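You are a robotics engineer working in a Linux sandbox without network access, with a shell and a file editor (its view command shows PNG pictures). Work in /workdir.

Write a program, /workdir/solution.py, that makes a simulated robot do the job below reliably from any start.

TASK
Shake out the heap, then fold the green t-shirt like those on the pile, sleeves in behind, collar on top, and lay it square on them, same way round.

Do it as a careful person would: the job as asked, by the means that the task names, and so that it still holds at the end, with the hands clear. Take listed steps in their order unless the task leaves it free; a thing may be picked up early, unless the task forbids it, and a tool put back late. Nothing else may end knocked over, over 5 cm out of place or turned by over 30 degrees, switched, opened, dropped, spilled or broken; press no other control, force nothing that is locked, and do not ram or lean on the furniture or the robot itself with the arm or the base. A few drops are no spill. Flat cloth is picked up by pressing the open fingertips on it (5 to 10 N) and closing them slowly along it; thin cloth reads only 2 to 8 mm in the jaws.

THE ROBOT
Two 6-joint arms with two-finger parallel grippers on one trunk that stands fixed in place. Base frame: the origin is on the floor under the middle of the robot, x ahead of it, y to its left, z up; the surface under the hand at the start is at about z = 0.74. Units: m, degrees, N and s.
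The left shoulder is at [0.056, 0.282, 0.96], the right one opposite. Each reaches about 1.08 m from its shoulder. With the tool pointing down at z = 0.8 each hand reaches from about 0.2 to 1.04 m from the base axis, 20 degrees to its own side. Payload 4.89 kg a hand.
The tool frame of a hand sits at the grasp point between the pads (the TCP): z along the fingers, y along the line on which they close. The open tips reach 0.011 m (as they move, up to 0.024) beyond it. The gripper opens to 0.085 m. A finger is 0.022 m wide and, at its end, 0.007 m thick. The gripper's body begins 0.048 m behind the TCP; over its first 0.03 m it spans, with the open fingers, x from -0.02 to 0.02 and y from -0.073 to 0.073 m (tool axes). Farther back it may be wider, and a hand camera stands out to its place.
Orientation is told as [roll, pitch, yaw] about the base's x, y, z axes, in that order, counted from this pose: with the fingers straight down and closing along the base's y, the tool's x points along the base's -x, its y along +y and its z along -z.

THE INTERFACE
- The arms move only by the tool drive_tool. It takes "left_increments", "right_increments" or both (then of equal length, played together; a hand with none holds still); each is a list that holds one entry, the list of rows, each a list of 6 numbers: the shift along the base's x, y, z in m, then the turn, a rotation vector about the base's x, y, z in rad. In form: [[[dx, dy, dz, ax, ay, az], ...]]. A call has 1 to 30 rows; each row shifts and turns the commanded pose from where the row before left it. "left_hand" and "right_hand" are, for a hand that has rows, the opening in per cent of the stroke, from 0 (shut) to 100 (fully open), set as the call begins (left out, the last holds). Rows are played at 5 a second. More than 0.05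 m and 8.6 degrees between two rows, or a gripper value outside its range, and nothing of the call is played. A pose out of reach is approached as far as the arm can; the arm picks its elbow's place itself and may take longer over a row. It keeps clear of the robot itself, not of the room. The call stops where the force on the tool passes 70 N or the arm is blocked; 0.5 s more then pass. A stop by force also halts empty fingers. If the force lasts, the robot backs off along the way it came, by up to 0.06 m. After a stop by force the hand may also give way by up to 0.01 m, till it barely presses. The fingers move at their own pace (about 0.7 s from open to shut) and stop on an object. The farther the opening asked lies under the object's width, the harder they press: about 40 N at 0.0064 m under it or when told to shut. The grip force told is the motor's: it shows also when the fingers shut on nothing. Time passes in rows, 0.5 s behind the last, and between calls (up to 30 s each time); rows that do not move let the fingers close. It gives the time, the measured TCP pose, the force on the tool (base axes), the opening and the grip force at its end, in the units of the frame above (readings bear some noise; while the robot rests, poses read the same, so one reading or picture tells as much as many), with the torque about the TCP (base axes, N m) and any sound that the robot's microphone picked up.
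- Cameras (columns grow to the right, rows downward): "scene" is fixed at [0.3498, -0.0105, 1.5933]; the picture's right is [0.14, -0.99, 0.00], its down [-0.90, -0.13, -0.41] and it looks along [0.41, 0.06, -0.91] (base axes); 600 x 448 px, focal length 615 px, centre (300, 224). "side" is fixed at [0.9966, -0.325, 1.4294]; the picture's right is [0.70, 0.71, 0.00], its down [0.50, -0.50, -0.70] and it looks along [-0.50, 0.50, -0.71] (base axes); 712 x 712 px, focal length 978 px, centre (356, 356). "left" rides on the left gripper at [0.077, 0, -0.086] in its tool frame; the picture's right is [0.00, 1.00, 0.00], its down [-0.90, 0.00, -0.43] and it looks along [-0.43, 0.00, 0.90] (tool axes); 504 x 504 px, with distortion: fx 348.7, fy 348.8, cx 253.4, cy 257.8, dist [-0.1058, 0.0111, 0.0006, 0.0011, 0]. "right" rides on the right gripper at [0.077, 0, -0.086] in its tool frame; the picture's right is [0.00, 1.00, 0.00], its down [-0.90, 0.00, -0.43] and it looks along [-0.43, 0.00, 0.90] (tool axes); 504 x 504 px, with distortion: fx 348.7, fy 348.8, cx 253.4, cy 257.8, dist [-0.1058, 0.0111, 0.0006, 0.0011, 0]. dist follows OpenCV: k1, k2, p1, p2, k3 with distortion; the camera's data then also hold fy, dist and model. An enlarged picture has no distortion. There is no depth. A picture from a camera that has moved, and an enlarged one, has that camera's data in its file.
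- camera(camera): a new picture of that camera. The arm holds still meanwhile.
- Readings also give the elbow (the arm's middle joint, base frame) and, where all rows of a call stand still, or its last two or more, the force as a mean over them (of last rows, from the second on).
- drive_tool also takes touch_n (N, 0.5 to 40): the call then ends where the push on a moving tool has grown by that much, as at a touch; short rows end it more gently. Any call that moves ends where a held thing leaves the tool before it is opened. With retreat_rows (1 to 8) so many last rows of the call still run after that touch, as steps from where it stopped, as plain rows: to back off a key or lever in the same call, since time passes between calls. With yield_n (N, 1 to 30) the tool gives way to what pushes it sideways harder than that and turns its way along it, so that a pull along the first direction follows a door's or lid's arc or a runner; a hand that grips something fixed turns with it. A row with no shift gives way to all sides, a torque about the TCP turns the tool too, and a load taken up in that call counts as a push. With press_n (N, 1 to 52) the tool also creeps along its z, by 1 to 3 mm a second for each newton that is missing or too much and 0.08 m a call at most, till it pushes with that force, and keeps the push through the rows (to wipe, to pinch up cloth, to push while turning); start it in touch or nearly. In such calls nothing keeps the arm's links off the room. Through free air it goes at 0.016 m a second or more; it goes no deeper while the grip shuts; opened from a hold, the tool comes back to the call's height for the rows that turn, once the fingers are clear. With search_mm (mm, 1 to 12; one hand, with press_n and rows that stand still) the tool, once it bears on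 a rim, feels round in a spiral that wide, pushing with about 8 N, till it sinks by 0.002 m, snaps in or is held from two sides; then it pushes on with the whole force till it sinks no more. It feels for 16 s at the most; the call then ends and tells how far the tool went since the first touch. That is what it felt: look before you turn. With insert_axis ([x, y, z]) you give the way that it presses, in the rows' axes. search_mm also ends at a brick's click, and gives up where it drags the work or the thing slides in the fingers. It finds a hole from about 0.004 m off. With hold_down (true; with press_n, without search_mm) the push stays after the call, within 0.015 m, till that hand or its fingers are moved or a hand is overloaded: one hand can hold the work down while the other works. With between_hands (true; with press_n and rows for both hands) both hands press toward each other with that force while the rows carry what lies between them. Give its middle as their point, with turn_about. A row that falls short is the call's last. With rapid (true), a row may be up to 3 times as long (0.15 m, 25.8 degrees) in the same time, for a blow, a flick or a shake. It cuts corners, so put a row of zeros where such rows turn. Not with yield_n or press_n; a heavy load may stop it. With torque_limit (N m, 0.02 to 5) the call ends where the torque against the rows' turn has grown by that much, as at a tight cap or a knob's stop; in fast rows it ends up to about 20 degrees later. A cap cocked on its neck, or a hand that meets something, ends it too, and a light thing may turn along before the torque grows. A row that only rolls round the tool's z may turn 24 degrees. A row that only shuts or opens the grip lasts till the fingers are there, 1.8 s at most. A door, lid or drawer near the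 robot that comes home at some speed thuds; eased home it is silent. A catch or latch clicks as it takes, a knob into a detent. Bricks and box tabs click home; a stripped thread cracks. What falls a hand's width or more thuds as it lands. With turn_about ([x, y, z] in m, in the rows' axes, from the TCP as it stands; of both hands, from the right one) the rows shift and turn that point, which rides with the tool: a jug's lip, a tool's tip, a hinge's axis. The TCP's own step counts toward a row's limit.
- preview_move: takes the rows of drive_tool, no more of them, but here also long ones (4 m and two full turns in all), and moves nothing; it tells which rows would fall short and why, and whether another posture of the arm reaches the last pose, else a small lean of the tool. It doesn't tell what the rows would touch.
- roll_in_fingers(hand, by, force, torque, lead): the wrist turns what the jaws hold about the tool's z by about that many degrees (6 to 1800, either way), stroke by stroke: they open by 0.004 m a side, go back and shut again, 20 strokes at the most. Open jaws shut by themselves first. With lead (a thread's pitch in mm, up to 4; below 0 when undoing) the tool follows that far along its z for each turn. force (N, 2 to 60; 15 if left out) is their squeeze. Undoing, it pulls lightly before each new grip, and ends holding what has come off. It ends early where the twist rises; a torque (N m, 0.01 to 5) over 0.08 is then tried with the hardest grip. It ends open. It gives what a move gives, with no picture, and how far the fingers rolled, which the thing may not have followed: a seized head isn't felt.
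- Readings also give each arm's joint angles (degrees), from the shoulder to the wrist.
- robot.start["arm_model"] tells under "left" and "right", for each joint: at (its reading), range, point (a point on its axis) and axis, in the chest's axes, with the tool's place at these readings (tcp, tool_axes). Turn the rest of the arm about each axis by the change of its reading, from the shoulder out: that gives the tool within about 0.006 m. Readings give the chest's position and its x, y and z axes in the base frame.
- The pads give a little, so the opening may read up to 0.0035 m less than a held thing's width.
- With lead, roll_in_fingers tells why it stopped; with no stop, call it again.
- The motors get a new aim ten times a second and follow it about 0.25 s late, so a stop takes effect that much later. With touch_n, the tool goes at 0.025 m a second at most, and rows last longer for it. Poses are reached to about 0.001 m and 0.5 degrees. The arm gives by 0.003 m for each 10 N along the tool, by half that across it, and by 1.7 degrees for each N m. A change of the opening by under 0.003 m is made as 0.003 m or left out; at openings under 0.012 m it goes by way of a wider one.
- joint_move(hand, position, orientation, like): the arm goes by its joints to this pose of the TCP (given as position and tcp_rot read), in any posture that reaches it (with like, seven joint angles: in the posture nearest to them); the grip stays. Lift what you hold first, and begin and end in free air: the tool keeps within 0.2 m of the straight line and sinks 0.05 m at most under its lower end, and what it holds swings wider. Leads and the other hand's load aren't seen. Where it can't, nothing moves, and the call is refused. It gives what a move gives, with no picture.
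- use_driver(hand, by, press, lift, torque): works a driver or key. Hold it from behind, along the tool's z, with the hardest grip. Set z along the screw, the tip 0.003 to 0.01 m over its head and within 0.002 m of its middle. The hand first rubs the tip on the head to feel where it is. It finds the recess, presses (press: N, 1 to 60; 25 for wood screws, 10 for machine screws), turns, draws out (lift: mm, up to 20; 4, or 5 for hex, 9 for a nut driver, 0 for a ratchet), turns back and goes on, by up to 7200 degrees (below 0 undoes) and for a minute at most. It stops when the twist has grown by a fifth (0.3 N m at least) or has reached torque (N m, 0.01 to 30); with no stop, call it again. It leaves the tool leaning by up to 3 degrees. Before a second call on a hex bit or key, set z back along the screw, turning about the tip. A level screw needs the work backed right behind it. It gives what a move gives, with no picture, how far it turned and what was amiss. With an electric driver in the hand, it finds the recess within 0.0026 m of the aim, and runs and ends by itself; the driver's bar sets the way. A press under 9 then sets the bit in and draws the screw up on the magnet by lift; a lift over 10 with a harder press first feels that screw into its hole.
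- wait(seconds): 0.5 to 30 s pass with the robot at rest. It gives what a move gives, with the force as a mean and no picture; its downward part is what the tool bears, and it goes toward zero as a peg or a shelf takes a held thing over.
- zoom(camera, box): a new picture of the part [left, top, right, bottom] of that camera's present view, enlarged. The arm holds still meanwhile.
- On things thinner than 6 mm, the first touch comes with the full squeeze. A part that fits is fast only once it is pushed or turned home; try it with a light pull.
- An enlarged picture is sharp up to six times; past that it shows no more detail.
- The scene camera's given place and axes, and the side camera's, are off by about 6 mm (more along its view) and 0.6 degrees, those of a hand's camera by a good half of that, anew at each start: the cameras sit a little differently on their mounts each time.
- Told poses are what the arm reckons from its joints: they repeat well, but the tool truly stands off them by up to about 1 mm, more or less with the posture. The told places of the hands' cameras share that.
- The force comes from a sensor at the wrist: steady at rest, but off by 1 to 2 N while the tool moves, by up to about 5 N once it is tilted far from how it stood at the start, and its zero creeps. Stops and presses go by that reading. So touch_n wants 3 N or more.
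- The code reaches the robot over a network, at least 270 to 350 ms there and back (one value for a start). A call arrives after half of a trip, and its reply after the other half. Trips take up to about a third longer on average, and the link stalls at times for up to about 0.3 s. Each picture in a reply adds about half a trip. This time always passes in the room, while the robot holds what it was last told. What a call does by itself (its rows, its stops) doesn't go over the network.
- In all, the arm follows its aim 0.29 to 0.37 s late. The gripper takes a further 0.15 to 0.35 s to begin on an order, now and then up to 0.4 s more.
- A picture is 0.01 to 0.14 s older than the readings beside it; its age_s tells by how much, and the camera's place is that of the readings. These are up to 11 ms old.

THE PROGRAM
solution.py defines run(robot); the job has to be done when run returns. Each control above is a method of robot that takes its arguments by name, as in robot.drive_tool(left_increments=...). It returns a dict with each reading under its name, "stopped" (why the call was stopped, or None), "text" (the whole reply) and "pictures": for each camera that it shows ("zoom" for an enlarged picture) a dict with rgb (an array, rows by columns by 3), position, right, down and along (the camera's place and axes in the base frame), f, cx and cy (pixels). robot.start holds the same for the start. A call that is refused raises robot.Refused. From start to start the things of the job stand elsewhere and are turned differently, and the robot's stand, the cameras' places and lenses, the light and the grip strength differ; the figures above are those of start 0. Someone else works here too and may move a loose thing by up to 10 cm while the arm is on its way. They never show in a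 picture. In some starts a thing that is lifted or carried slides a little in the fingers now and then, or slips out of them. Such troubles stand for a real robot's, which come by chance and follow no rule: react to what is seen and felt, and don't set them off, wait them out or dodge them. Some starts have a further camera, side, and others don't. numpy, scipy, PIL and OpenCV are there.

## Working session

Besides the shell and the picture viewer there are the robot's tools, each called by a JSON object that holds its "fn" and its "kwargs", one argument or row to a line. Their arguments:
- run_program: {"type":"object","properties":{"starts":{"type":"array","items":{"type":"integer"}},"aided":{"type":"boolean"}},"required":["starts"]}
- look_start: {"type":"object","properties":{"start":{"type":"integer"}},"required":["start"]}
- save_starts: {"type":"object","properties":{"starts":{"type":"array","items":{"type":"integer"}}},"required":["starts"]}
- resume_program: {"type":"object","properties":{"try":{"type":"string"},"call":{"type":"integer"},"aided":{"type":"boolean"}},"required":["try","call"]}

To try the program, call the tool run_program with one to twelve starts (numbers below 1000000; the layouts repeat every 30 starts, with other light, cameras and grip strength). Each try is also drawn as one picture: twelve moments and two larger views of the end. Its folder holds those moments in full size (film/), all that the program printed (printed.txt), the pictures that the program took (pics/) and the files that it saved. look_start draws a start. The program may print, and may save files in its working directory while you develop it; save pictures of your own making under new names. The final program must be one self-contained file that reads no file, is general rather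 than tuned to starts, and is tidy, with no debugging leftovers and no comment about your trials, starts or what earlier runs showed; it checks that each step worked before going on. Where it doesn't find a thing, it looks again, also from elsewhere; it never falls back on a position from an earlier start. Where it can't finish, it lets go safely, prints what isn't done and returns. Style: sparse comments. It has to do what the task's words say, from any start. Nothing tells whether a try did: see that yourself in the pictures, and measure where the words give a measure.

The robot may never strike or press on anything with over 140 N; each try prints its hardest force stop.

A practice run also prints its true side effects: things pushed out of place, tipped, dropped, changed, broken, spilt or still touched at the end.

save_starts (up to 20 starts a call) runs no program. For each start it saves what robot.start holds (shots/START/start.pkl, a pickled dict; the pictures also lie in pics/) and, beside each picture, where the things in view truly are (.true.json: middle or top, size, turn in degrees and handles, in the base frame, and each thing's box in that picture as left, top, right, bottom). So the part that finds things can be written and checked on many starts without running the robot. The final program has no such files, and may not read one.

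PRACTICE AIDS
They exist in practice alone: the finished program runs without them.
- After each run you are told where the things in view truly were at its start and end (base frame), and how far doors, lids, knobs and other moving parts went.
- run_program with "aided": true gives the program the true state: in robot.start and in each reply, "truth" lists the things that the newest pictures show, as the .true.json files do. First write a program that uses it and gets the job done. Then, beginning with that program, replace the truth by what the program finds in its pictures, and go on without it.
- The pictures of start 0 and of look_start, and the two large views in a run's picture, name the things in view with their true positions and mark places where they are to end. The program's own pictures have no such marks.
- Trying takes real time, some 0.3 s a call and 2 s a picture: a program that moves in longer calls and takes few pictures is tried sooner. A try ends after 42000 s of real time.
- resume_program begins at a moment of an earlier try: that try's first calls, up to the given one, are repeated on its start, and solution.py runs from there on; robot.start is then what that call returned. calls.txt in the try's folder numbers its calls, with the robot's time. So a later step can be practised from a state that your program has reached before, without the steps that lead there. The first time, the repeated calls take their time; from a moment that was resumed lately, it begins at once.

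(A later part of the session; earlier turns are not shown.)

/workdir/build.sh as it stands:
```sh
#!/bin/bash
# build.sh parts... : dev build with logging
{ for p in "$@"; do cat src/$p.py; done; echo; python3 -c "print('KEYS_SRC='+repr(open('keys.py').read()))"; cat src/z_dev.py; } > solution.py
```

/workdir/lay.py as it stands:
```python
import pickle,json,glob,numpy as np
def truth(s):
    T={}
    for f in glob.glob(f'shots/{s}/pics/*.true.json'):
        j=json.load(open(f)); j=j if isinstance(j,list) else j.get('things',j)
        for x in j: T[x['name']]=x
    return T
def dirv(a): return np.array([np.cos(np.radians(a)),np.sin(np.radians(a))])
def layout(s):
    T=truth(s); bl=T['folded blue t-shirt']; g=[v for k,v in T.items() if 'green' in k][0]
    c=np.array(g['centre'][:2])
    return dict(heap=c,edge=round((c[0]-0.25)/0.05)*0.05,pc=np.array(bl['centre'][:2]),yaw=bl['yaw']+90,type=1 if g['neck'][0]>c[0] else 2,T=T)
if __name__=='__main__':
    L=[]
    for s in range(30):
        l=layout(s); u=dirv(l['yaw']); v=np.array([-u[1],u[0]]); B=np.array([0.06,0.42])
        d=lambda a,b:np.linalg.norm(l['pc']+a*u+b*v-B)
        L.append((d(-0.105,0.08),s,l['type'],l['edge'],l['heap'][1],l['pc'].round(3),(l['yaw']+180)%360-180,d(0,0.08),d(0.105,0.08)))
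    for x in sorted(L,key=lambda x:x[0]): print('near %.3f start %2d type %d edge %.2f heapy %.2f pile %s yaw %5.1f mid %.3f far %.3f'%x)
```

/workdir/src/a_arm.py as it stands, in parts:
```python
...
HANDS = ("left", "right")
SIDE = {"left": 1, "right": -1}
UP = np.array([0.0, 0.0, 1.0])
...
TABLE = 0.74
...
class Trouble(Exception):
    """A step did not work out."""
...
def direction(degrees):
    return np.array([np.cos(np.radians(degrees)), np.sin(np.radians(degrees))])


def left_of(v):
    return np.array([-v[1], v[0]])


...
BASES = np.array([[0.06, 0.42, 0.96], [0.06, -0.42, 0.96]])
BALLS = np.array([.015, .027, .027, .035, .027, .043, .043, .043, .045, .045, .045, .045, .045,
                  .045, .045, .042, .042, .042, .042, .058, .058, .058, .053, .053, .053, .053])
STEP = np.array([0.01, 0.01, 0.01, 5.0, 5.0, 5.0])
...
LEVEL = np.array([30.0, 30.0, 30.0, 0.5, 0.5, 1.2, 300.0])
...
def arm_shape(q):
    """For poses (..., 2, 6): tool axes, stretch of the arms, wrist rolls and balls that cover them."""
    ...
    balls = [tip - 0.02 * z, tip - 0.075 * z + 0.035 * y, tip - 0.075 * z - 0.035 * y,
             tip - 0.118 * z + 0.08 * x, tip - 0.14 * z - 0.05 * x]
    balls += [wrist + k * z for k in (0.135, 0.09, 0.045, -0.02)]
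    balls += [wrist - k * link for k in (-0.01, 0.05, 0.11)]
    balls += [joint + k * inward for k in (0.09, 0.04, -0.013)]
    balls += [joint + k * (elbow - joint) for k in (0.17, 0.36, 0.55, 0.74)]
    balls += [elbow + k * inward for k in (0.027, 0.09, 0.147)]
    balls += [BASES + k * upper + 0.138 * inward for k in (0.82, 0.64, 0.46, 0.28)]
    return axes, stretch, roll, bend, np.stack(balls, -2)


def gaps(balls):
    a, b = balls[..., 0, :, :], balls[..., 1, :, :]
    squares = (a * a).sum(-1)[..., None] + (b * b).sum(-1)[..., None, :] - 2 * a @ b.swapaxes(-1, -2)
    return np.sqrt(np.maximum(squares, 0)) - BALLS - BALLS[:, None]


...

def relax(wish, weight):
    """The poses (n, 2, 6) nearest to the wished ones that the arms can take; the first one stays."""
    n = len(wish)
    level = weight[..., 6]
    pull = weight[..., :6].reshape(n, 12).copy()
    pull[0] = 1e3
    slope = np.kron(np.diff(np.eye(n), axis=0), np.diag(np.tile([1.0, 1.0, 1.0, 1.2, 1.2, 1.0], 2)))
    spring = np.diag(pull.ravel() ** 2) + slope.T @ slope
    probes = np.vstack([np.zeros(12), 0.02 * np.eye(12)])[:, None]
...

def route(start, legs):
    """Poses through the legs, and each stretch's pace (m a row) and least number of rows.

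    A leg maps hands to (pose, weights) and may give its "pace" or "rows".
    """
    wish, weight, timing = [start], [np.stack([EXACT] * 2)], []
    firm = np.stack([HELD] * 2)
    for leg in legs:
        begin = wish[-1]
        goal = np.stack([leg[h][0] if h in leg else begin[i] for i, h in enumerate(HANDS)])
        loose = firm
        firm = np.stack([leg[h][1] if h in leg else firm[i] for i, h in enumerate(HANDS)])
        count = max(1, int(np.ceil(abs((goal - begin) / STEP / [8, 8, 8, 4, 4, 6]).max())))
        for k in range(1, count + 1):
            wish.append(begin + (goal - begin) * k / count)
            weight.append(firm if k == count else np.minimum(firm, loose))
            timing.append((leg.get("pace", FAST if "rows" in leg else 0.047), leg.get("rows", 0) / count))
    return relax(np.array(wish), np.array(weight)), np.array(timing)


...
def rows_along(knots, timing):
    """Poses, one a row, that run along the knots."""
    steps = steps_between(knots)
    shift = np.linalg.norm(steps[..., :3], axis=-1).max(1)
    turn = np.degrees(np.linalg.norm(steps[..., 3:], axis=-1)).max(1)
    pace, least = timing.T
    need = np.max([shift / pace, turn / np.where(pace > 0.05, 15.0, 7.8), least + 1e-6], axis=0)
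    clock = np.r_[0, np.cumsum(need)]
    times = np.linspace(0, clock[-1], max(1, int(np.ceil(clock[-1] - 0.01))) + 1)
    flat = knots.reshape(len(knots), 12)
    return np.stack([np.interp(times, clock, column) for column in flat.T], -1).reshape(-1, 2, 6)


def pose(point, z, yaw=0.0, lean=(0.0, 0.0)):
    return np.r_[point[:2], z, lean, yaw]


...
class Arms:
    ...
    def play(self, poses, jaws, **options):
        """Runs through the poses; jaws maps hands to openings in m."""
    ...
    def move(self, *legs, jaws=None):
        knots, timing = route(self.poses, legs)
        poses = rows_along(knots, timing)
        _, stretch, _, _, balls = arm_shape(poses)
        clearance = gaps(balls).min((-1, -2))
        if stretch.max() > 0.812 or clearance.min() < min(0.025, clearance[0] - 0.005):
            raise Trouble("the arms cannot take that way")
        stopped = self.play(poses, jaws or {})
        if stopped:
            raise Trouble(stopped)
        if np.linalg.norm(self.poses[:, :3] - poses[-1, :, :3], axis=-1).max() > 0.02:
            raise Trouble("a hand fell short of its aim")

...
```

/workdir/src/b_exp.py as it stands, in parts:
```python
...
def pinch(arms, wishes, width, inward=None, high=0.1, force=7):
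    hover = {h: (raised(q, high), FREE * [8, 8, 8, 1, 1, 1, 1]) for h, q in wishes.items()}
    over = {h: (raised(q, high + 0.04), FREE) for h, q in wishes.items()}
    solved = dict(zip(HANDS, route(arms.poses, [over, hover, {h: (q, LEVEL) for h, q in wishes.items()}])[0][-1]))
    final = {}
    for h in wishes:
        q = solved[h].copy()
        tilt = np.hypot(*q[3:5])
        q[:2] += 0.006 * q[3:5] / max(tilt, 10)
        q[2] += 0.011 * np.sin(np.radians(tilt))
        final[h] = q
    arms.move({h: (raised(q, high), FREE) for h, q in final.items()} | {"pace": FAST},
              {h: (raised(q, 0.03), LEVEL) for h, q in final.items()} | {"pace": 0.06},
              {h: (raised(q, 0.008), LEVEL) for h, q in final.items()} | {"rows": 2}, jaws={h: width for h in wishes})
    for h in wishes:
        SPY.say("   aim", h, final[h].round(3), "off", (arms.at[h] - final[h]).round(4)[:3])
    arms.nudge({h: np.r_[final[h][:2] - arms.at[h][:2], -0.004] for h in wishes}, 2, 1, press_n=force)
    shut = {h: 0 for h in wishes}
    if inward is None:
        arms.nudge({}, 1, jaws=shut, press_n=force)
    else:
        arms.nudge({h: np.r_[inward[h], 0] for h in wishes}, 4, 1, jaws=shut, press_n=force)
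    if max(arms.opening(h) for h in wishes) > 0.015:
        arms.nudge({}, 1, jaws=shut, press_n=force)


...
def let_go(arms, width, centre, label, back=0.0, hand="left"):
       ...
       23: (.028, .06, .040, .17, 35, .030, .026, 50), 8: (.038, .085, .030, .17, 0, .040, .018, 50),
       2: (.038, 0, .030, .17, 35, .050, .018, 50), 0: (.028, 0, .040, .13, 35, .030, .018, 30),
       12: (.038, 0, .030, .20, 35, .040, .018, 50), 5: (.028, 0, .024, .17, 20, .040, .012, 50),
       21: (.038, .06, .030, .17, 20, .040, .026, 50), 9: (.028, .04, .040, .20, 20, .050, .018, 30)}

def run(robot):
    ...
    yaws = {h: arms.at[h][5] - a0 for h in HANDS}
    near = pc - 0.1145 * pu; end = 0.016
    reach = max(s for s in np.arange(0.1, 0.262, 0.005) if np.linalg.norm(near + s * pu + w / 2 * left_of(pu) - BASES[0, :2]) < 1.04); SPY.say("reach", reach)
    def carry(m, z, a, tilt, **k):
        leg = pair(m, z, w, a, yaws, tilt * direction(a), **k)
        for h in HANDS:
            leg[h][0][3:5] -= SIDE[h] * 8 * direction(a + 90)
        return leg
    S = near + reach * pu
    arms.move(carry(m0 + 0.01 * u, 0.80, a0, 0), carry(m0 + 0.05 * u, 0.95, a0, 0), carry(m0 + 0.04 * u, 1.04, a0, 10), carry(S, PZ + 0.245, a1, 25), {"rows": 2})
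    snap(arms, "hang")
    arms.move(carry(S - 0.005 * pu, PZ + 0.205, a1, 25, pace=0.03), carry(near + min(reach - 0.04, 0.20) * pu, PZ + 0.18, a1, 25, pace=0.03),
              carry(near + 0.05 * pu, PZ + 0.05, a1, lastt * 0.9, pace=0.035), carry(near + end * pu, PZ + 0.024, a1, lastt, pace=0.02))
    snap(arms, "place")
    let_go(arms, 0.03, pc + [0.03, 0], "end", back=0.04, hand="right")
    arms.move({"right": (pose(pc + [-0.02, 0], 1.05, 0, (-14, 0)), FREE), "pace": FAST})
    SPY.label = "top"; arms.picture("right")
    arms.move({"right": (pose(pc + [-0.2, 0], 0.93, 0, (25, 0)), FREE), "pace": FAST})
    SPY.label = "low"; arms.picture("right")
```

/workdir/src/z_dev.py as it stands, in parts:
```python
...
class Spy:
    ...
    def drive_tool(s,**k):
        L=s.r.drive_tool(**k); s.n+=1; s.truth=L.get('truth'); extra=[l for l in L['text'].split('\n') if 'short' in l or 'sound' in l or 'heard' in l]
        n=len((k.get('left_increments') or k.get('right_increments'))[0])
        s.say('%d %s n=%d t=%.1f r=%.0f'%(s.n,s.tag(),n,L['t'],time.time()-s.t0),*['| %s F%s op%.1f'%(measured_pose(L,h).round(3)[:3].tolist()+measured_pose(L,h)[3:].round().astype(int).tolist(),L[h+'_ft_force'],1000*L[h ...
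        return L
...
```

```bash
cd /workdir; tail -n 22 /tmp/dry/5/log.txt | grep -v own | cut -c1-220; cat > t2.py <<'E'
exec(open('src/a_arm.py').read())
import lay
np.set_printoptions(suppress=True,linewidth=200)
for s in (5,6,19,24,26):
    L=lay.layout(s); pu=direction(L['yaw']); near=L['pc']-0.1145*pu
    for d,z in ((0.016,0.814),(0.1,0.89),(0.24,1.03)):
        best=None
        rng=np.random.default_rng(0)
        q=np.zeros((20000,2,6))
        for i,h in enumerate(HANDS):
            q[:,i,:2]=near+d*pu+SIDE[h]*0.076*left_of(pu); q[:,i,2]=z; q[:,i,3:5]=rng.uniform(-60,60,(20000,2)); q[:,i,5]=L['yaw']-90*SIDE[h]
        ax,st,roll,bend,b=arm_shape(q); g=gaps(b).min((-1,-2)); ok=(st.max(1)<0.795)&((b[...,1:,2]-BALLS[1:]).min((1,2))>0.745)&(bend.min(1)>0.3)
        k=np.argmax(np.where(ok,np.minimum(g,0.05)-1e-5*np.abs(q[:,:,3:5]-[30,0]).sum((1,2)),-1)); ij=np.unravel_index(gaps(b[k]).argmin(),(26,26))
        print(s,d,'gap %.3f'%g[k],q[k].round(2).tolist(),st[k].round(2),ij)
E
python3 t2.py
```

```text
49 cam c17_fold-1_side 
strip [0.472 0.   ] 2.725103115562364e-11 0.40600000000000014 0.0940000000000001 -0.09400000000000008
50 pinch n=10 t=81.0 r=1 | [0.647, 0.077, 0.757, 0, -10, -90] F[0, 0, 0] op40.0 | [0.647, -0.077, 0.757, 0, 10, 90] F[0, 0, 0] op40.0  
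   aim left [ 6.47e-01  7.70e-02  7.49e-01  0.00e+00 -8.00e+00 -9.00e+01] off [0.    0.    0.008]
   aim right [ 6.47e-01 -7.70e-02  7.49e-01 -0.00e+00  8.00e+00  9.00e+01] off [ 0.    -0.     0.008]
51 pinch n=3 t=82.6 r=1 | [0.647, 0.077, 0.753, 0, -10, -90] F[0, 0, 0] op40.0 | [0.647, -0.077, 0.753, 0, 10, 90] F[0, 0, 0] op40.0  
52 pinch n=1 t=83.8 r=1 | [0.647, 0.077, 0.753, 0, -10, -90] F[0, 0, 0] op3.0 | [0.647, -0.077, 0.753, 0, 10, 90] F[0, 0, 0] op3.0  
reach 0.2600000000000001
53  n=17 t=88.2 r=1 | [0.501, -0.266, 1.035, 26, -7, -82] F[0, 0, 0] op3.0 | [0.522, -0.419, 1.035, 23, 14, 98] F[0, 0, 0] op3.0  
54 cam c18_hang_side 
Traceback (most recent call last):
  File "<string>", line 550, in run
  File "<string>", line 509, in run
  File "<string>", line 253, in move
Trouble: the arms cannot take that way

5 0.016 gap 0.061 [[0.25, -0.31, 0.81, 37.36, -9.23, -81.0], [0.28, -0.46, 0.81, 31.85, 32.44, 99.0]] [0.58 0.12] (np.int64(4), np.int64(25))
5 0.1 gap 0.070 [[0.34, -0.29, 0.89, 18.15, -27.49, -81.0], [0.36, -0.44, 0.89, 27.34, 1.32, 99.0]] [0.54 0.14] (np.int64(10), np.int64(24))
5 0.24 gap 0.056 [[0.48, -0.27, 1.03, 33.15, -3.54, -81.0], [0.5, -0.42, 1.03, 24.09, 18.92, 99.0]] [0.67 0.36] (np.int64(4), np.int64(4))
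6 0.016 gap 0.056 [[0.3, -0.29, 0.81, 34.28, -5.67, -100.0], [0.27, -0.44, 0.81, 28.31, 43.9, 80.0]] [0.58 0.14] (np.int64(9), np.int64(25))
6 0.1 gap 0.053 [[0.38, -0.3, 0.89, 20.07, -19.2, -100.0], [0.35, -0.45, 0.89, 27.02, 2.24, 80.0]] [0.59 0.15] (np.int64(4), np.int64(4))
6 0.24 gap 0.056 [[0.52, -0.33, 1.03, 33.15, -3.54, -100.0], [0.49, -0.48, 1.03, 24.09, 18.92, 80.0]] [0.74 0.37] (np.int64(4), np.int64(4))
19 0.016 gap 0.062 [[0.27, -0.3, 0.81, 37.36, -9.23, -87.0], [0.27, -0.45, 0.81, 31.85, 32.44, 93.0]] [0.57 0.12] (np.int64(4), np.int64(25))
19 0.1 gap 0.052 [[0.35, -0.29, 0.89, -0.11, -2.68, -87.0], [0.36, -0.44, 0.89, 28.98, 9.46, 93.0]] [0.67 0.16] (np.int64(4), np.int64(4))
19 0.24 gap 0.056 [[0.49, -0.29, 1.03, 33.15, -3.54, -87.0], [0.5, -0.44, 1.03, 24.09, 18.92, 93.0]] [0.69 0.36] (np.int64(4), np.int64(4))
24 0.016 gap 0.061 [[0.27, -0.24, 0.81, 31.91, -10.97, -96.0], [0.26, -0.39, 0.81, 53.4, 13.16, 84.0]] [0.51 0.15] (np.int64(4), np.int64(14))
24 0.1 gap 0.053 [[0.36, -0.25, 0.89, 20.07, -19.2, -96.0], [0.34, -0.4, 0.89, 27.02, 2.24, 84.0]] [0.53 0.14] (np.int64(4), np.int64(4))
24 0.24 gap 0.056 [[0.49, -0.26, 1.03, 33.15, -3.54, -96.0], [0.48, -0.42, 1.03, 24.09, 18.92, 84.0]] [0.67 0.34] (np.int64(4), np.int64(4))
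26 0.016 gap 0.063 [[0.32, -0.31, 0.81, -19.97, -2.52, -89.0], [0.32, -0.46, 0.81, 24.07, -2.12, 91.0]] [0.7  0.08] (np.int64(4), np.int64(4))
26 0.1 gap 0.053 [[0.4, -0.31, 0.89, 20.07, -19.2, -89.0], [0.4, -0.46, 0.89, 27.02, 2.24, 91.0]] [0.6  0.16] (np.int64(4), np.int64(4))
26 0.24 gap 0.056 [[0.54, -0.31, 1.03, 33.15, -3.54, -89.0], [0.54, -0.46, 1.03, 24.09, 18.92, 91.0]] [0.73 0.39] (np.int64(4), np.int64(4))
```

```bash
cd /workdir; python3 - <<'E'
s=open('src/a_arm.py').read()
s=s.replace(".042, .042, .058, .058, .058, .053, .053, .053, .053])",".042, .042, .058, .058, .058, .053, .053, .053, .053,\n                  .062, .065, .07])")
s=s.replace("""    return axes, stretch""","""    balls += [BASES + 0.15 * inward, BASES + 0.05 * inward, BASES - 0.09 * UP + 0 * inward]
    return axes, stretch""")
a=s.index('def gaps(');b=s.index('def relax(')
s=s[:a]+'''def distances(a, b):
    squares = (a * a).sum(-1)[..., None] + (b * b).sum(-1)[..., None, :] - 2 * a @ b.swapaxes(-1, -2)
    return np.sqrt(np.maximum(squares, 0))


def gaps(balls):
    """Gaps between the arms, between each hand and its own upper arm, and to the camera's mast."""
    between = distances(balls[..., 0, :, :], balls[..., 1, :, :]) - BALLS - BALLS[:, None]
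    own = distances(balls[..., :12, :], balls[..., 23:, :]) - BALLS[23:] - BALLS[:12, None]
    mast = np.hypot(balls[..., 0] - 0.02, balls[..., 1]) - BALLS - 0.04
    return np.concatenate([g.reshape(balls.shape[:-3] + (-1,)) for g in (between, own, mast)], -1)


def faults(q, level):
    """How far poses are from being reachable, clear of the table and clear of each other."""
    axes, stretch, roll, bend, balls = arm_shape(q)
    low = (balls[..., 1:, 2] - BALLS[1:]).min(-1)
    tight = np.linalg.norm(balls[..., 9, :2] - BASES[:, :2], axis=-1)
    over = np.concatenate([700 * (stretch - 0.79), 700 * (0.17 - stretch), 700 * (0.2 - tight), abs(roll) - 160,
                           700 * (TABLE + 0.01 - low), 30 * (0.4 - bend)], -1)
    crowd = 500 * np.sqrt((np.maximum(0, 0.05 - gaps(balls)) ** 2).sum(-1))
    return np.concatenate([np.maximum(0, over), crowd[..., None], level * axes[..., 2, 1]], -1)


'''+s[b:]
s=s.replace("gaps(balls).min((-1, -2))","gaps(balls).min(-1)")
open('src/a_arm.py','w').write(s)
s=open('src/z_dev.py').read()
s=s.replace("if 'short' in l or 'sound' in l or 'heard' in l]","if not l.startswith(('t:','left_','right_','chest','truth')) and not (L['stopped'] and L['stopped'][:30] in l)][:3]; extra=[x[:400] for x in extra]")
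open('src/z_dev.py','w').write(s)
E
./build.sh a_arm b_exp; python3 dry3.py; for s in 5 24; do tail -n 22 /tmp/dry/$s/log.txt | grep -v own | cut -c1-220; done
```

```text
0 t 100 cpu 1.5  []
1 t 102 cpu 1.8  []
2 t 101 cpu 1.5  []
3 t 101 cpu 1.6  []
4 t 102 cpu 1.4  []
5 t 101 cpu 1.5  []
6 t 103 cpu 1.4  []
7 t 102 cpu 1.4  []
8 t 101 cpu 1.5  [(20, {'gap': np.float64(0.039)})]
9 t 101 cpu 1.4  []
10 t 102 cpu 1.5  []
11 t 102 cpu 1.6  []
12 t 102 cpu 1.4  []
13 t 102 cpu 1.5  []
14 t 102 cpu 1.5  []
15 t 102 cpu 1.5  []
16 t 102 cpu 1.6  []
17 t 102 cpu 1.6  [(20, {'gap': np.float64(0.039)})]
18 t 102 cpu 1.6  []
19 t 103 cpu 1.5  []
20 t 102 cpu 1.7  [(20, {'gap': np.float64(0.039)})]
21 t 102 cpu 1.7  [(20, {'gap': np.float64(0.039)})]
22 t 102 cpu 1.6  []
23 t 101 cpu 1.7  []
24 t 90 cpu 1.4 TROUBLE the arms cannot take that way at 54 []
25 t 102 cpu 1.5  []
26 t 103 cpu 1.6  [(55, {'bend': np.float64(0.04), 'low': np.float64(0.71)})]
27 t 102 cpu 1.5  []
28 t 103 cpu 1.6  [(55, {'bend': np.float64(0.04), 'low': np.float64(0.71)})]
29 t 102 cpu 1.5  []
54 cam c18_hang_side 
55  n=11 t=91.8 r=1 | [0.26, -0.299, 0.814, -8, -43, -85] F[0, 0, 0] op3.0 | [0.281, -0.453, 0.814, -1, 19, 88] F[0, 0, 0] op3.0   
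56 cam c19_place_side 
57 let_go n=6 t=94.4 r=1 | [0.267, -0.27, 0.963, -13, -46, -87] F[0, 0, 0] op30.0 | [0.282, -0.466, 0.972, 0, 24, 87] F[0, 0, 0] op30.0   
58 let_go n=7 t=96.8 r=1 | [0.5, 0.42, 1.05, 0, 0, 0] F[0, 0, 0] op30.0 | [0.348, -0.362, 1.22, -10, 0, 0] F[0, 0, 0] op85.0   
59 cam c20_end_right 
60 cam c21_end_side 
61  n=2 t=99.0 r=1 | [0.5, 0.42, 1.05, 0, 0, 0] F[0, 0, 0] op30.0 | [0.348, -0.362, 1.05, -14, 0, 0] F[0, 0, 0] op85.0   
62 cam c22_top_right 
63  n=2 t=100.8 r=1 | [0.5, 0.42, 1.05, 0, 0, 0] F[0, 0, 0] op30.0 | [0.184, -0.344, 0.963, -5, -17, 2] F[0, 0, 0] op85.0   
64 cam c23_low_right 
49 cam c17_fold-1_side 
strip [0.472 0.001] 3.2326993354545736e-11 0.406 0.0940000000000001 -0.09400000000000008
50 pinch n=10 t=82.0 r=1 | [0.647, 0.071, 0.757, 0, -13, -90] F[0, 0, 0] op40.0 | [0.647, -0.069, 0.757, 0, 12, 90] F[0, 0, 0] op40.0   
   aim left [ 6.4700e-01  7.1000e-02  7.4900e-01  0.0000e+00 -1.0596e+01 -8.9999e+01] off [0.    0.    0.008]
   aim right [ 6.4700e-01 -6.9000e-02  7.4900e-01 -0.0000e+00  1.0106e+01  9.0000e+01] off [ 0.    -0.     0.008]
51 pinch n=3 t=83.6 r=1 | [0.647, 0.071, 0.753, 0, -13, -90] F[0, 0, 0] op40.0 | [0.647, -0.069, 0.753, 0, 12, 90] F[0, 0, 0] op40.0   
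52 pinch n=1 t=84.8 r=1 | [0.647, 0.071, 0.753, 0, -13, -90] F[0, 0, 0] op3.0 | [0.647, -0.069, 0.753, 0, 12, 90] F[0, 0, 0] op3.0   
reach 0.2600000000000001
53  n=17 t=89.2 r=1 | [0.518, -0.276, 1.035, 23, -17, -97] F[0, 0, 0] op3.0 | [0.501, -0.415, 1.035, 26, 9, 83] F[0, 0, 0] op3.0   
54 cam c18_hang_side 
Traceback (most recent call last):
  File "<string>", line 560, in run
  File "<string>", line 519, in run
  File "<string>", line 263, in move
Trouble: the arms cannot take that way
```

```bash
cd /workdir; cat > t2.py <<'E'
exec(open('src/a_arm.py').read())
import lay
np.set_printoptions(suppress=True,linewidth=200)
for s in (5,6,19,24,26):
    L=lay.layout(s); pu=direction(L['yaw']); near=L['pc']-0.1145*pu
    for d,z in ((0.016,0.814),):
      for flip in ((-90,90),(90,90),(-90,-90),(90,-90)):
        rng=np.random.default_rng(0); N=3000
        mu=np.zeros(4); sd=np.ones(4)*35
        for it in range(8):
            q=np.zeros((N,2,6)); X=mu+sd*rng.normal(size=(N,4))
            for i,h in enumerate(HANDS):
                q[:,i,:2]=near+d*pu+SIDE[h]*0.076*left_of(pu); q[:,i,2]=z; q[:,i,3:5]=X[:,2*i:2*i+2]; q[:,i,5]=L['yaw']+flip[i]
            f=(faults(q,0)**2).sum(-1); c=f+0.01*((X-[40,0,40,0])**2).sum(1)
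            k=np.argsort(c)[:60]; mu=X[k].mean(0); sd=X[k].std(0)*1.3+0.5
        k=k[0]; ax,st,roll,bend,b=arm_shape(q[k])
        print(s,flip,'fault %.1f gap %.3f'%(f[k],gaps(b).min()),X[k].round(),st.round(2),bend.round(2),roll.round())
E
python3 t2.py
```

```text
5 (-90, 90) fault 1.1 gap 0.048 [-20. -36.  -9. -10.] [0.53 0.17] [0.79 0.97] [-22. 128.]
5 (90, 90) fault 0.6 gap 0.049 [-19. -44.  -9.  -6.] [0.51 0.17] [0.75 0.99] [160. 132.]
5 (-90, -90) fault 0.6 gap 0.049 [-18. -42.  -9.  -9.] [0.51 0.17] [0.78 0.98] [-20. -51.]
5 (90, -90) fault 1.0 gap 0.049 [-24. -49.  -9.   5.] [0.51 0.19] [0.66 1.  ] [160. -38.]
6 (-90, 90) fault 1.3 gap 0.048 [ -7. -30.  -4.  16.] [0.53 0.17] [0.92 0.99] [-43. 136.]
6 (90, 90) fault 0.2 gap 0.049 [ -6. -37.  -9.   0.] [0.5  0.17] [0.89 1.  ] [139. 117.]
6 (-90, -90) fault 1.2 gap 0.048 [ -7. -31.  -7.   7.] [0.53 0.17] [0.92 1.  ] [-42. -56.]
6 (90, -90) fault 0.7 gap 0.049 [ -7. -47.  -8.   6.] [0.48 0.17] [0.83 1.  ] [141. -57.]
19 (-90, 90) fault 1.3 gap 0.049 [-12. -43.  -3.  13.] [0.49 0.17] [0.82 1.  ] [-26. 148.]
19 (90, 90) fault 0.5 gap 0.049 [-13. -41.  -8.  -2.] [0.5  0.17] [0.83 0.99] [153. 129.]
19 (-90, -90) fault 0.9 gap 0.048 [-14. -37.  -9.  -4.] [0.51 0.17] [0.84 0.99] [-28. -53.]
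19 (90, -90) fault 0.1 gap 0.049 [-10. -52.  -8.   1.] [0.48 0.17] [0.79 1.  ] [158. -47.]
24 (-90, 90) fault 0.5 gap 0.049 [ 13. -22. -11.  -8.] [0.48 0.17] [1.   0.98] [-35. 100.]
24 (90, 90) fault 0.5 gap 0.049 [  5. -40. -11.  -4.] [0.43 0.17] [0.95 0.99] [144. 106.]
24 (-90, -90) fault 0.1 gap 0.049 [  9. -31. -11.  -1.] [0.45 0.17] [0.99 1.  ] [-36. -71.]
24 (90, -90) fault 0.4 gap 0.049 [  4. -48. -11.   3.] [0.41 0.17] [0.91 1.  ] [146. -67.]
26 (-90, 90) fault 0.6 gap 0.049 [ -9. -32.   9.  18.] [0.56 0.17] [0.89 0.96] [-32. 155.]
26 (90, 90) fault 1.0 gap 0.048 [ -9. -32.   9.  19.] [0.55 0.17] [0.9  0.96] [148. 155.]
26 (-90, -90) fault 0.5 gap 0.049 [ -9. -32.   5.  12.] [0.55 0.17] [0.89 0.98] [-32. -35.]
26 (90, -90) fault 0.6 gap 0.049 [ -4. -41.   5.  13.] [0.52 0.17] [0.89 0.98] [150. -33.]
```

```bash
cd /workdir; python3 - <<'E'
s=open('src/a_arm.py').read()
a=s.index('def relax(');b=s.index('def route(')
s=s[:a]+'''def relax(wish, weight, guess):
    """The poses (n, 2, 6) nearest to the wished ones that the arms can take, and their cost."""
    n = len(wish)
    pull = weight[..., :6].reshape(n, 12).copy()
    pull[0] = 1e3
    slope = np.kron(np.diff(np.eye(n), axis=0), np.diag(np.tile([1.0, 1.0, 1.0, 1.2, 1.2, 1.0], 2)))
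    spring = np.diag(pull.ravel() ** 2) + slope.T @ slope
    probes = np.vstack([np.zeros(12), 0.02 * np.eye(12)])[:, None]

    def poses(shift):
        return wish + shift.reshape(shift.shape[:-1] + (2, 6)) * STEP

    def residual(shift):
        return faults(poses(shift), weight[..., 6]) * (np.arange(n) > 0)[:, None]

    def cost(shift):
        return shift.ravel() @ spring @ shift.ravel() + (residual(shift) ** 2).sum()

    shift, damping = ((guess - wish) / STEP).reshape(n, 12), 1.0
    best = cost(shift)
    for _ in range(40):
        if best < 0.05:
            break
        r = residual(shift + probes)
        jacobian = (r[1:] - r[0]).transpose(1, 2, 0) / 0.02
        matrix, gradient = spring.copy(), spring @ shift.ravel()
        for i, j in enumerate(jacobian):
            block = slice(12 * i, 12 * i + 12)
            matrix[block, block] += j.T @ j
            gradient[block] += j.T @ r[0, i]
        for _ in range(7):
            trial = shift - np.linalg.solve(matrix + damping * np.eye(12 * n), gradient).reshape(n, 12)
            value = cost(trial)
            if value < best:
                break
            damping = 5 * damping + 0.1
        else:
            break
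        gain, shift, best, damping = best - value, trial, value, damping / 4
        if gain < 0.004 * best:
            break
    return poses(shift), best


def is_safe(poses):
    """Whether no pose is much nearer to a limit than allowed, or than the first one is."""
    excess = faults(poses, 0).max(-1)
    return excess.max() < max(14, excess[0] + 2)


'''+s[b:]
s=s.replace("""    return relax(np.array(wish), np.array(weight)), np.array(timing)
""","""    wish, weight, found = np.array(wish), np.array(weight), []
    for lean in (None, [[0, 0], [0, 0]], [[0, -35], [0, 15]]):
        guess = wish.copy()
        if lean is not None:
            guess[1:, :, 3:5] = lean
        knots, cost = relax(wish, weight, guess)
        found.append((cost + 1e4 * (not is_safe(rows_along(knots, timing))), knots))
        if found[-1][0] < 12 * len(wish):
            break
    cost, knots = min(found, key=lambda entry: entry[0])
    if cost >= 1e4:
        raise Trouble("the arms cannot take that way")
    return rows_along(knots, timing)
""")
s=s.replace('''"""Poses through the legs, and each stretch's pace (m a row) and least number of rows.

    A leg maps hands to (pose, weights) and may give its "pace" or "rows".
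    """''','''"""Poses, one a row, through the legs.

    A leg maps hands to (pose, weights) and may give its "pace" (m a row) or its "rows".
    """''')
s=s.replace("pace, least = timing.T","pace, least = np.array(timing).T")
a=s.index("        knots, timing = route(");b=s.index("        stopped = self.play(poses, jaws or {})")
s=s[:a]+"        poses = route(self.poses, legs)\n"+s[b:]
s=s.replace("700 * (TABLE + 0.01 - low), 30 * (0.4 - bend)","900 * (TABLE + 0.012 - low), 60 * (0.45 - bend)")
open('src/a_arm.py','w').write(s)
s=open('src/b_exp.py').read()
s=s.replace("{h: (q, LEVEL) for h, q in wishes.items()}])[0][-1]))","{h: (q, LEVEL) for h, q in wishes.items()}])[-1]))")
s=s.replace("    S = near + reach * pu\n","    S = near + reach * pu; lastt = min(lastt, max(0, (np.linalg.norm(near - BASES[1, :2]) - 0.27) * 300)); t0 = min(25, lastt + 10)\n")
s=s.replace("a1, 25","a1, t0")
s=s.replace("""    let_go(arms, 0.03, pc + [0.03, 0], "end", back=0.04, hand="right")""","""    let_go(arms, 0.03 if lastt > 20 else 0.055, pc + [0.03, 0], "end", back=0.04, hand="right")""")
s=s.replace("""pose(pc + [-0.2, 0], 0.93, 0, (25, 0))""","""pose(pc + [-0.2, 0], 0.93, 0, (25, 0)) if edge > 0.3 else pose(pc + [0.27, 0], 0.93, -160, (-25, 0))""")
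s=s.replace("2: (.038, 0, .030, .17, 35, .050, .018, 50)","2: (.038, 0, .030, .17, 35, .050, .018, 0)").replace("21: (.038, .06, .030, .17, 20, .040, .026, 50)","21: (.038, .06, .030, .17, 20, .040, .026, 0)")
open('src/b_exp.py','w').write(s)
E
./build.sh a_arm b_exp; python3 dry3.py; for s in 5 24; do tail -n 22 /tmp/dry/$s/log.txt | grep -v own | cut -c1-220; done; grep -v own /tmp/dry/11/log.txt | cut -c1-200
```

```text
0 t 100 cpu 1.3  []
1 t 102 cpu 1.8  []
2 t 101 cpu 1.4  []
3 t 101 cpu 1.8  []
4 t 102 cpu 1.5  []
5 t 103 cpu 1.5  []
6 t 104 cpu 1.5  []
7 t 102 cpu 1.5  []
8 t 101 cpu 1.6  [(20, {'gap': np.float64(0.039)})]
9 t 101 cpu 1.5  []
10 t 102 cpu 1.7  []
11 t 102 cpu 1.8  []
12 t 102 cpu 1.4  []
13 t 102 cpu 1.6  []
14 t 102 cpu 1.5  []
15 t 102 cpu 1.5  []
16 t 102 cpu 1.8  []
17 t 102 cpu 1.7  [(20, {'gap': np.float64(0.039)})]
18 t 102 cpu 1.7  []
19 t 104 cpu 1.5  []
20 t 102 cpu 1.7  [(20, {'gap': np.float64(0.039)})]
21 t 102 cpu 1.7  [(20, {'gap': np.float64(0.039)})]
22 t 102 cpu 1.5  []
23 t 101 cpu 1.6  []
24 t 104 cpu 1.4  []
25 t 102 cpu 1.5  []
26 t 104 cpu 1.4  []
27 t 102 cpu 1.6  []
28 t 104 cpu 1.5  []
29 t 102 cpu 1.5  []
54 cam c18_hang_side 
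55  n=11 t=91.8 r=1 | [0.26, -0.299, 0.814, -22, -28, -85] F[0, 0, 0] op3.0 | [0.281, -0.452, 0.814, -11, -4, 98] F[0, 0, 0] op3.0   
56 cam c19_place_side 
57 let_go n=6 t=94.4 r=1 | [0.274, -0.281, 0.966, -23, -29, -85] F[0, 0, 0] op55.0 | [0.288, -0.45, 0.973, -11, -4, 98] F[0, 0, 0] op55.0   
58 let_go n=7 t=96.8 r=1 | [0.5, 0.42, 1.05, 0, 0, 0] F[0, 0, 0] op55.0 | [0.348, -0.362, 1.22, -10, 0, 0] F[0, 0, 0] op85.0   
59 cam c20_end_right 
60 cam c21_end_side 
61  n=2 t=99.0 r=1 | [0.5, 0.42, 1.05, 0, 0, 0] F[0, 0, 0] op55.0 | [0.348, -0.362, 1.05, -14, 0, 0] F[0, 0, 0] op85.0   
62 cam c22_top_right 
63  n=11 t=102.6 r=1 | [0.5, 0.42, 1.05, 0, 0, 0] F[0, 0, 0] op55.0 | [0.638, -0.362, 0.93, -25, 0, -160] F[0, 0, 0] op85.0   
64 cam c23_low_right 
54 cam c18_hang_side 
55  n=12 t=93.0 r=1 | [0.276, -0.246, 0.814, -5, -15, -96] F[0, 0, 0] op3.0 | [0.259, -0.385, 0.814, -9, 11, 83] F[0, 0, 0] op3.0   
56 cam c19_place_side 
57 let_go n=6 t=95.6 r=1 | [0.279, -0.236, 0.973, -7, -16, -97] F[0, 0, 0] op55.0 | [0.266, -0.393, 0.973, -10, 9, 83] F[0, 0, 0] op55.0   
58 let_go n=7 t=98.0 r=1 | [0.5, 0.42, 1.05, 0, 0, 0] F[0, 0, 0] op55.0 | [0.345, -0.328, 1.22, -10, 0, 0] F[0, 0, 0] op85.0   
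59 cam c20_end_right 
60 cam c21_end_side 
61  n=2 t=100.2 r=1 | [0.5, 0.42, 1.05, 0, 0, 0] F[0, 0, 0] op55.0 | [0.345, -0.328, 1.05, -14, 0, 0] F[0, 0, 0] op85.0   
62 cam c22_top_right 
63  n=11 t=103.8 r=1 | [0.5, 0.42, 1.05, 0, 0, 0] F[0, 0, 0] op55.0 | [0.635, -0.328, 0.93, -25, 0, -160] F[0, 0, 0] op85.0   
64 cam c23_low_right 
11 (0.028, 0.085, 0.03, 0.17, 35, 0.03, 0.018, 50)
1  n=4 t=1.8 r=0 | [0.599, 0.16, 1.269, -11, -1, 0] F[0, 0, 0] op85.0 | [0.56, -0.28, 1.27, -12, 0, 0] F[0, 0, 0] op85.0   
2 cam c01_survey_left 
3 cam c02_survey_right 
4  n=3 t=4.2 r=0 | [0.818, 0.184, 1.114, 1, -4, 0] F[0, 0, 0] op85.0 | [0.733, -0.139, 1.099, -12, 1, 0] F[0, 0, 0] op85.0   
5 cam c03_close_left 
6 cam c04_close_right 
7 pinch n=8 t=7.6 r=0 | [0.801, 0.268, 0.751, 0, 0, 0] F[0, 0, 0] op42.0 | [0.914, 0.071, 0.755, 15, 15, 44] F[0, 0, 0] op42.0   
   aim left [0.801 0.268 0.743 0.    0.    0.   ] off [ 0.    -0.     0.008]
   aim right [ 0.914  0.071  0.747 13.769 13.502 44.447] off [-0.    -0.     0.008]
8 pinch n=3 t=9.2 r=0 | [0.801, 0.268, 0.747, 0, 0, 0] F[0, 0, 0] op42.0 | [0.914, 0.071, 0.751, 15, 15, 44] F[0, 0, 0] op42.0   
9 pinch n=1 t=10.4 r=0 | [0.801, 0.268, 0.747, 0, 0, 0] F[0, 0, 0] op3.0 | [0.914, 0.071, 0.751, 15, 15, 44] F[0, 0, 0] op3.0   
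10  n=9 t=13.2 r=0 | [0.736, 0.289, 1.12, 0, 0, -38] F[0, 0, 0] op3.0 | [0.664, -0.124, 1.12, 0, 0, 6] F[0, 0, 0] op3.0   
11  n=5 t=14.8 r=0 | [0.742, 0.319, 1.12, 0, 0, -38] F[0, 0, 0] op3.0 | [0.658, -0.154, 1.12, 0, 0, 6] F[0, 0, 0] op3.0 STOP stopped in row: the force on the tool changed by as much as was asked  
width 0.4680000002926908
12  n=16 t=19.0 r=0 | [0.991, 0.025, 1.09, 38, -19, -128] F[0, 0, 0] op3.0 | [0.569, 0.1, 1.09, 1, 2, -83] F[0, 0, 0] op3.0   
13  n=10 t=22.0 r=0 | [1.044, 0.331, 0.765, 20, -9, -128] F[0, 0, 0] op3.0 | [0.623, 0.405, 0.765, 1, 29, -84] F[0, 0, 0] op3.0   
14 let_go n=6 t=24.2 r=0 | [1.044, 0.332, 0.935, 25, -19, -128] F[0, 0, 0] op45.0 | [0.623, 0.403, 0.934, 0, 39, -82] F[0, 0, 0] op45.0   
15 let_go n=9 t=27.0 r=0 | [0.755, 0.231, 1.217, 2, -2, 0] F[0, 0, 0] op85.0 | [0.5, -0.33, 1.05, 0, 0, 0] F[0, 0, 0] op45.0   
16 cam c05_lay1_left 
17 cam c06_lay1_side 
a0 80.01339310953477
18 pinch n=9 t=30.6 r=0 | [0.642, 0.103, 0.751, 0, 0, 80] F[0, 0, 0] op28.0 | [0.925, 0.059, 0.756, 9, 30, 73] F[0, 0, 0] op28.0   
   aim left [ 0.642  0.103  0.743  0.     0.    80.013] off [0.    0.    0.008]
   aim right [9.2500e-01 5.9000e-02 7.4800e-01 8.5340e+00 2.8452e+01 7.3370e+01] off [-0.    -0.     0.008]
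19 pinch n=3 t=32.2 r=0 | [0.642, 0.103, 0.747, 0, 0, 80] F[0, 0, 0] op28.0 | [0.925, 0.059, 0.752, 9, 30, 73] F[0, 0, 0] op28.0   
20 pinch n=5 t=34.2 r=0 | [0.653, 0.101, 0.747, 0, 0, 80] F[0, 0, 0] op3.0 | [0.914, 0.061, 0.752, 9, 30, 73] F[0, 0, 0] op3.0   
width 0.26480274555764766
xh yc xfar 0.6200000000000001 0.18245160474659633 0.9539534548437314
21  n=15 t=38.2 r=0 | [0.699, 0.315, 1.19, 35, 0, 0] F[0, 0, 0] op3.0 | [0.699, 0.05, 1.19, 42, 5, -7] F[0, 0, 0] op3.0   
22 cam c07_hang2_side 
23  n=13 t=42.2 r=0 | [0.62, 0.315, 0.757, 25, 0, 0] F[0, 0, 0] op3.0 | [0.62, 0.05, 0.757, 25, 0, -7] F[0, 0, 0] op3.0   
24 let_go n=5 t=44.2 r=0 | [0.607, 0.315, 0.904, 25, 0, 0] F[0, 0, 0] op40.0 | [0.607, 0.05, 0.904, 25, 0, -7] F[0, 0, 0] op40.0   
25 let_go n=4 t=46.0 r=0 | [0.775, 0.184, 1.216, 7, -3, 0] F[0, 0, 0] op85.0 | [0.5, -0.33, 1.05, 0, 0, 0] F[0, 0, 0] op40.0   
26 cam c08_lay2_left 
27 cam c09_lay2_side 
side 1 [0.611 0.18 ] 0.7825128848315298 0.406781861351047 0.0002787696600408629 0.39420821000333517
28 pinch n=9 t=49.6 r=0 | [0.996, 0.282, 0.754, 20, 0, 0] F[0, 0, 0] op30.0 | [0.617, 0.277, 0.751, -1, 0, 0] F[0, 0, 0] op30.0   
   aim left [ 0.996  0.282  0.746 16.027  0.025  0.114] off [0.    0.    0.008]
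   aim right [ 0.617  0.277  0.743 -2.021  0.024 -0.09 ] off [-0.     0.     0.008]
29 pinch n=3 t=51.2 r=0 | [0.996, 0.282, 0.75, 20, 0, 0] F[0, 0, 0] op30.0 | [0.617, 0.277, 0.747, -1, 0, 0] F[0, 0, 0] op30.0   
30 pinch n=1 t=52.4 r=0 | [0.996, 0.282, 0.75, 20, 0, 0] F[0, 0, 0] op3.0 | [0.617, 0.277, 0.747, -1, 0, 0] F[0, 0, 0] op3.0   
31  n=6 t=54.6 r=0 | [0.998, 0.155, 0.91, 22, -1, 0] F[0, 0, 0] op3.0 | [0.619, 0.15, 0.91, -1, 0, 0] F[0, 0, 0] op3.0   
32 cam c10_up1_side 
33  n=8 t=57.6 r=1 | [0.996, 0.285, 0.759, 25, -32, 0] F[0, 0, 0] op3.0 | [0.617, 0.28, 0.759, 5, -5, 0] F[0, 0, 0] op3.0   
34 cam c11_dn1_side 
35 let_go n=5 t=60.0 r=1 | [0.982, 0.303, 0.906, 25, -32, 0] F[0, 0, 0] op28.0 | [0.614, 0.282, 0.914, 8, 0, 0] F[0, 0, 0] op28.0   
36 let_go n=6 t=62.2 r=1 | [0.76, 0.184, 1.216, 4, -2, 0] F[0, 0, 0] op85.0 | [0.5, -0.33, 1.05, 0, 0, 0] F[0, 0, 0] op28.0   
37 cam c12_fold1_left 
38 cam c13_fold1_side 
side -1 [0.612 0.182] -6.562482238465335e-08 0.40600000000000014 -0.001999999999999915 0.3920000000000002
39 pinch n=8 t=65.6 r=1 | [0.996, 0.085, 0.755, 24, -1, -2] F[0, 0, 0] op30.0 | [0.618, 0.085, 0.751, 0, 0, 0] F[0, 0, 0] op30.0   
   aim left [ 0.996  0.085  0.747 22.59  -0.558 -1.391] off [-0.     0.     0.008]
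   aim right [ 0.618  0.085  0.743  0.     0.    -0.   ] off [0.    0.    0.008]
40 pinch n=3 t=67.2 r=1 | [0.996, 0.085, 0.751, 24, -1, -2] F[0, 0, 0] op30.0 | [0.618, 0.085, 0.747, 0, 0, 0] F[0, 0, 0] op30.0   
41 pinch n=1 t=68.4 r=1 | [0.996, 0.085, 0.751, 24, -1, -2] F[0, 0, 0] op3.0 | [0.618, 0.085, 0.747, 0, 0, 0] F[0, 0, 0] op3.0   
42  n=6 t=70.6 r=1 | [0.996, 0.212, 0.91, 24, -1, -2] F[0, 0, 0] op3.0 | [0.618, 0.212, 0.91, 0, 0, 0] F[0, 0, 0] op3.0   
43 cam c14_up-1_side 
44  n=8 t=73.6 r=1 | [0.996, 0.082, 0.759, 34, 15, -2] F[0, 0, 0] op3.0 | [0.618, 0.082, 0.759, 4, 38, -2] F[0, 0, 0] op3.0   
45 cam c15_dn-1_side 
46 let_go n=5 t=76.0 r=1 | [0.976, 0.073, 0.907, 33, 15, -2] F[0, 0, 0] op28.0 | [0.616, 0.06, 0.906, 5, 38, -2] F[0, 0, 0] op28.0   
47 let_go n=4 t=77.8 r=1 | [0.76, 0.184, 1.216, 5, -2, 0] F[0, 0, 0] op85.0 | [0.5, -0.33, 1.05, 0, 0, 0] F[0, 0, 0] op28.0   
48 cam c16_fold-1_left 
49 cam c17_fold-1_side 
strip [0.612 0.182] -6.562482802662995e-08 0.40600000000000014 0.09400000000000011 -0.09400000000000011
50 pinch n=10 t=81.6 r=1 | [0.787, 0.252, 0.757, 0, -13, -90] F[0, 0, 0] op30.0 | [0.787, 0.112, 0.757, 0, 12, 90] F[0, 0, 0] op30.0   
   aim left [  0.787   0.252   0.749   0.    -10.596 -89.999] off [0.    0.    0.008]
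   aim right [ 0.787  0.112  0.749 -0.    10.106 90.   ] off [ 0.    -0.     0.008]
51 pinch n=3 t=83.2 r=1 | [0.787, 0.252, 0.753, 0, -13, -90] F[0, 0, 0] op30.0 | [0.787, 0.112, 0.753, 0, 12, 90] F[0, 0, 0] op30.0   
52 pinch n=1 t=84.4 r=1 | [0.787, 0.252, 0.753, 0, -13, -90] F[0, 0, 0] op3.0 | [0.787, 0.112, 0.753, 0, 12, 90] F[0, 0, 0] op3.0   
reach 0.2600000000000001
53  n=16 t=88.6 r=1 | [0.894, -0.058, 1.035, 25, -11, -86] F[0, 0, 0] op3.0 | [0.904, -0.198, 1.035, 25, 15, 94] F[0, 0, 0] op3.0   
54 cam c18_hang_side 
55  n=12 t=92.4 r=1 | [0.651, -0.075, 0.814, 51, -11, -86] F[0, 0, 0] op3.0 | [0.661, -0.215, 0.814, 49, 18, 94] F[0, 0, 0] op3.0   
56 cam c19_place_side 
57 let_go n=5 t=94.8 r=1 | [0.62, -0.069, 0.959, 51, -11, -86] F[0, 0, 0] op30.0 | [0.631, -0.226, 0.959, 49, 18, 94] F[0, 0, 0] op30.0   
58 let_go n=8 t=97.4 r=1 | [0.5, 0.42, 1.05, 0, 0, 0] F[0, 0, 0] op30.0 | [0.729, -0.14, 1.215, 2, 3, 0] F[0, 0, 0] op85.0   
59 cam c20_end_right 
60 cam c21_end_side 
61  n=2 t=99.6 r=1 | [0.5, 0.42, 1.05, 0, 0, 0] F[0, 0, 0] op30.0 | [0.734, -0.138, 1.05, -14, 0, 0] F[0, 0, 0] op85.0   
62 cam c22_top_right 
63  n=3 t=101.6 r=1 | [0.5, 0.42, 1.05, 0, 0, 0] F[0, 0, 0] op30.0 | [0.554, -0.138, 0.93, 25, 0, 0] F[0, 0, 0] op85.0   
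64 cam c23_low_right 
```

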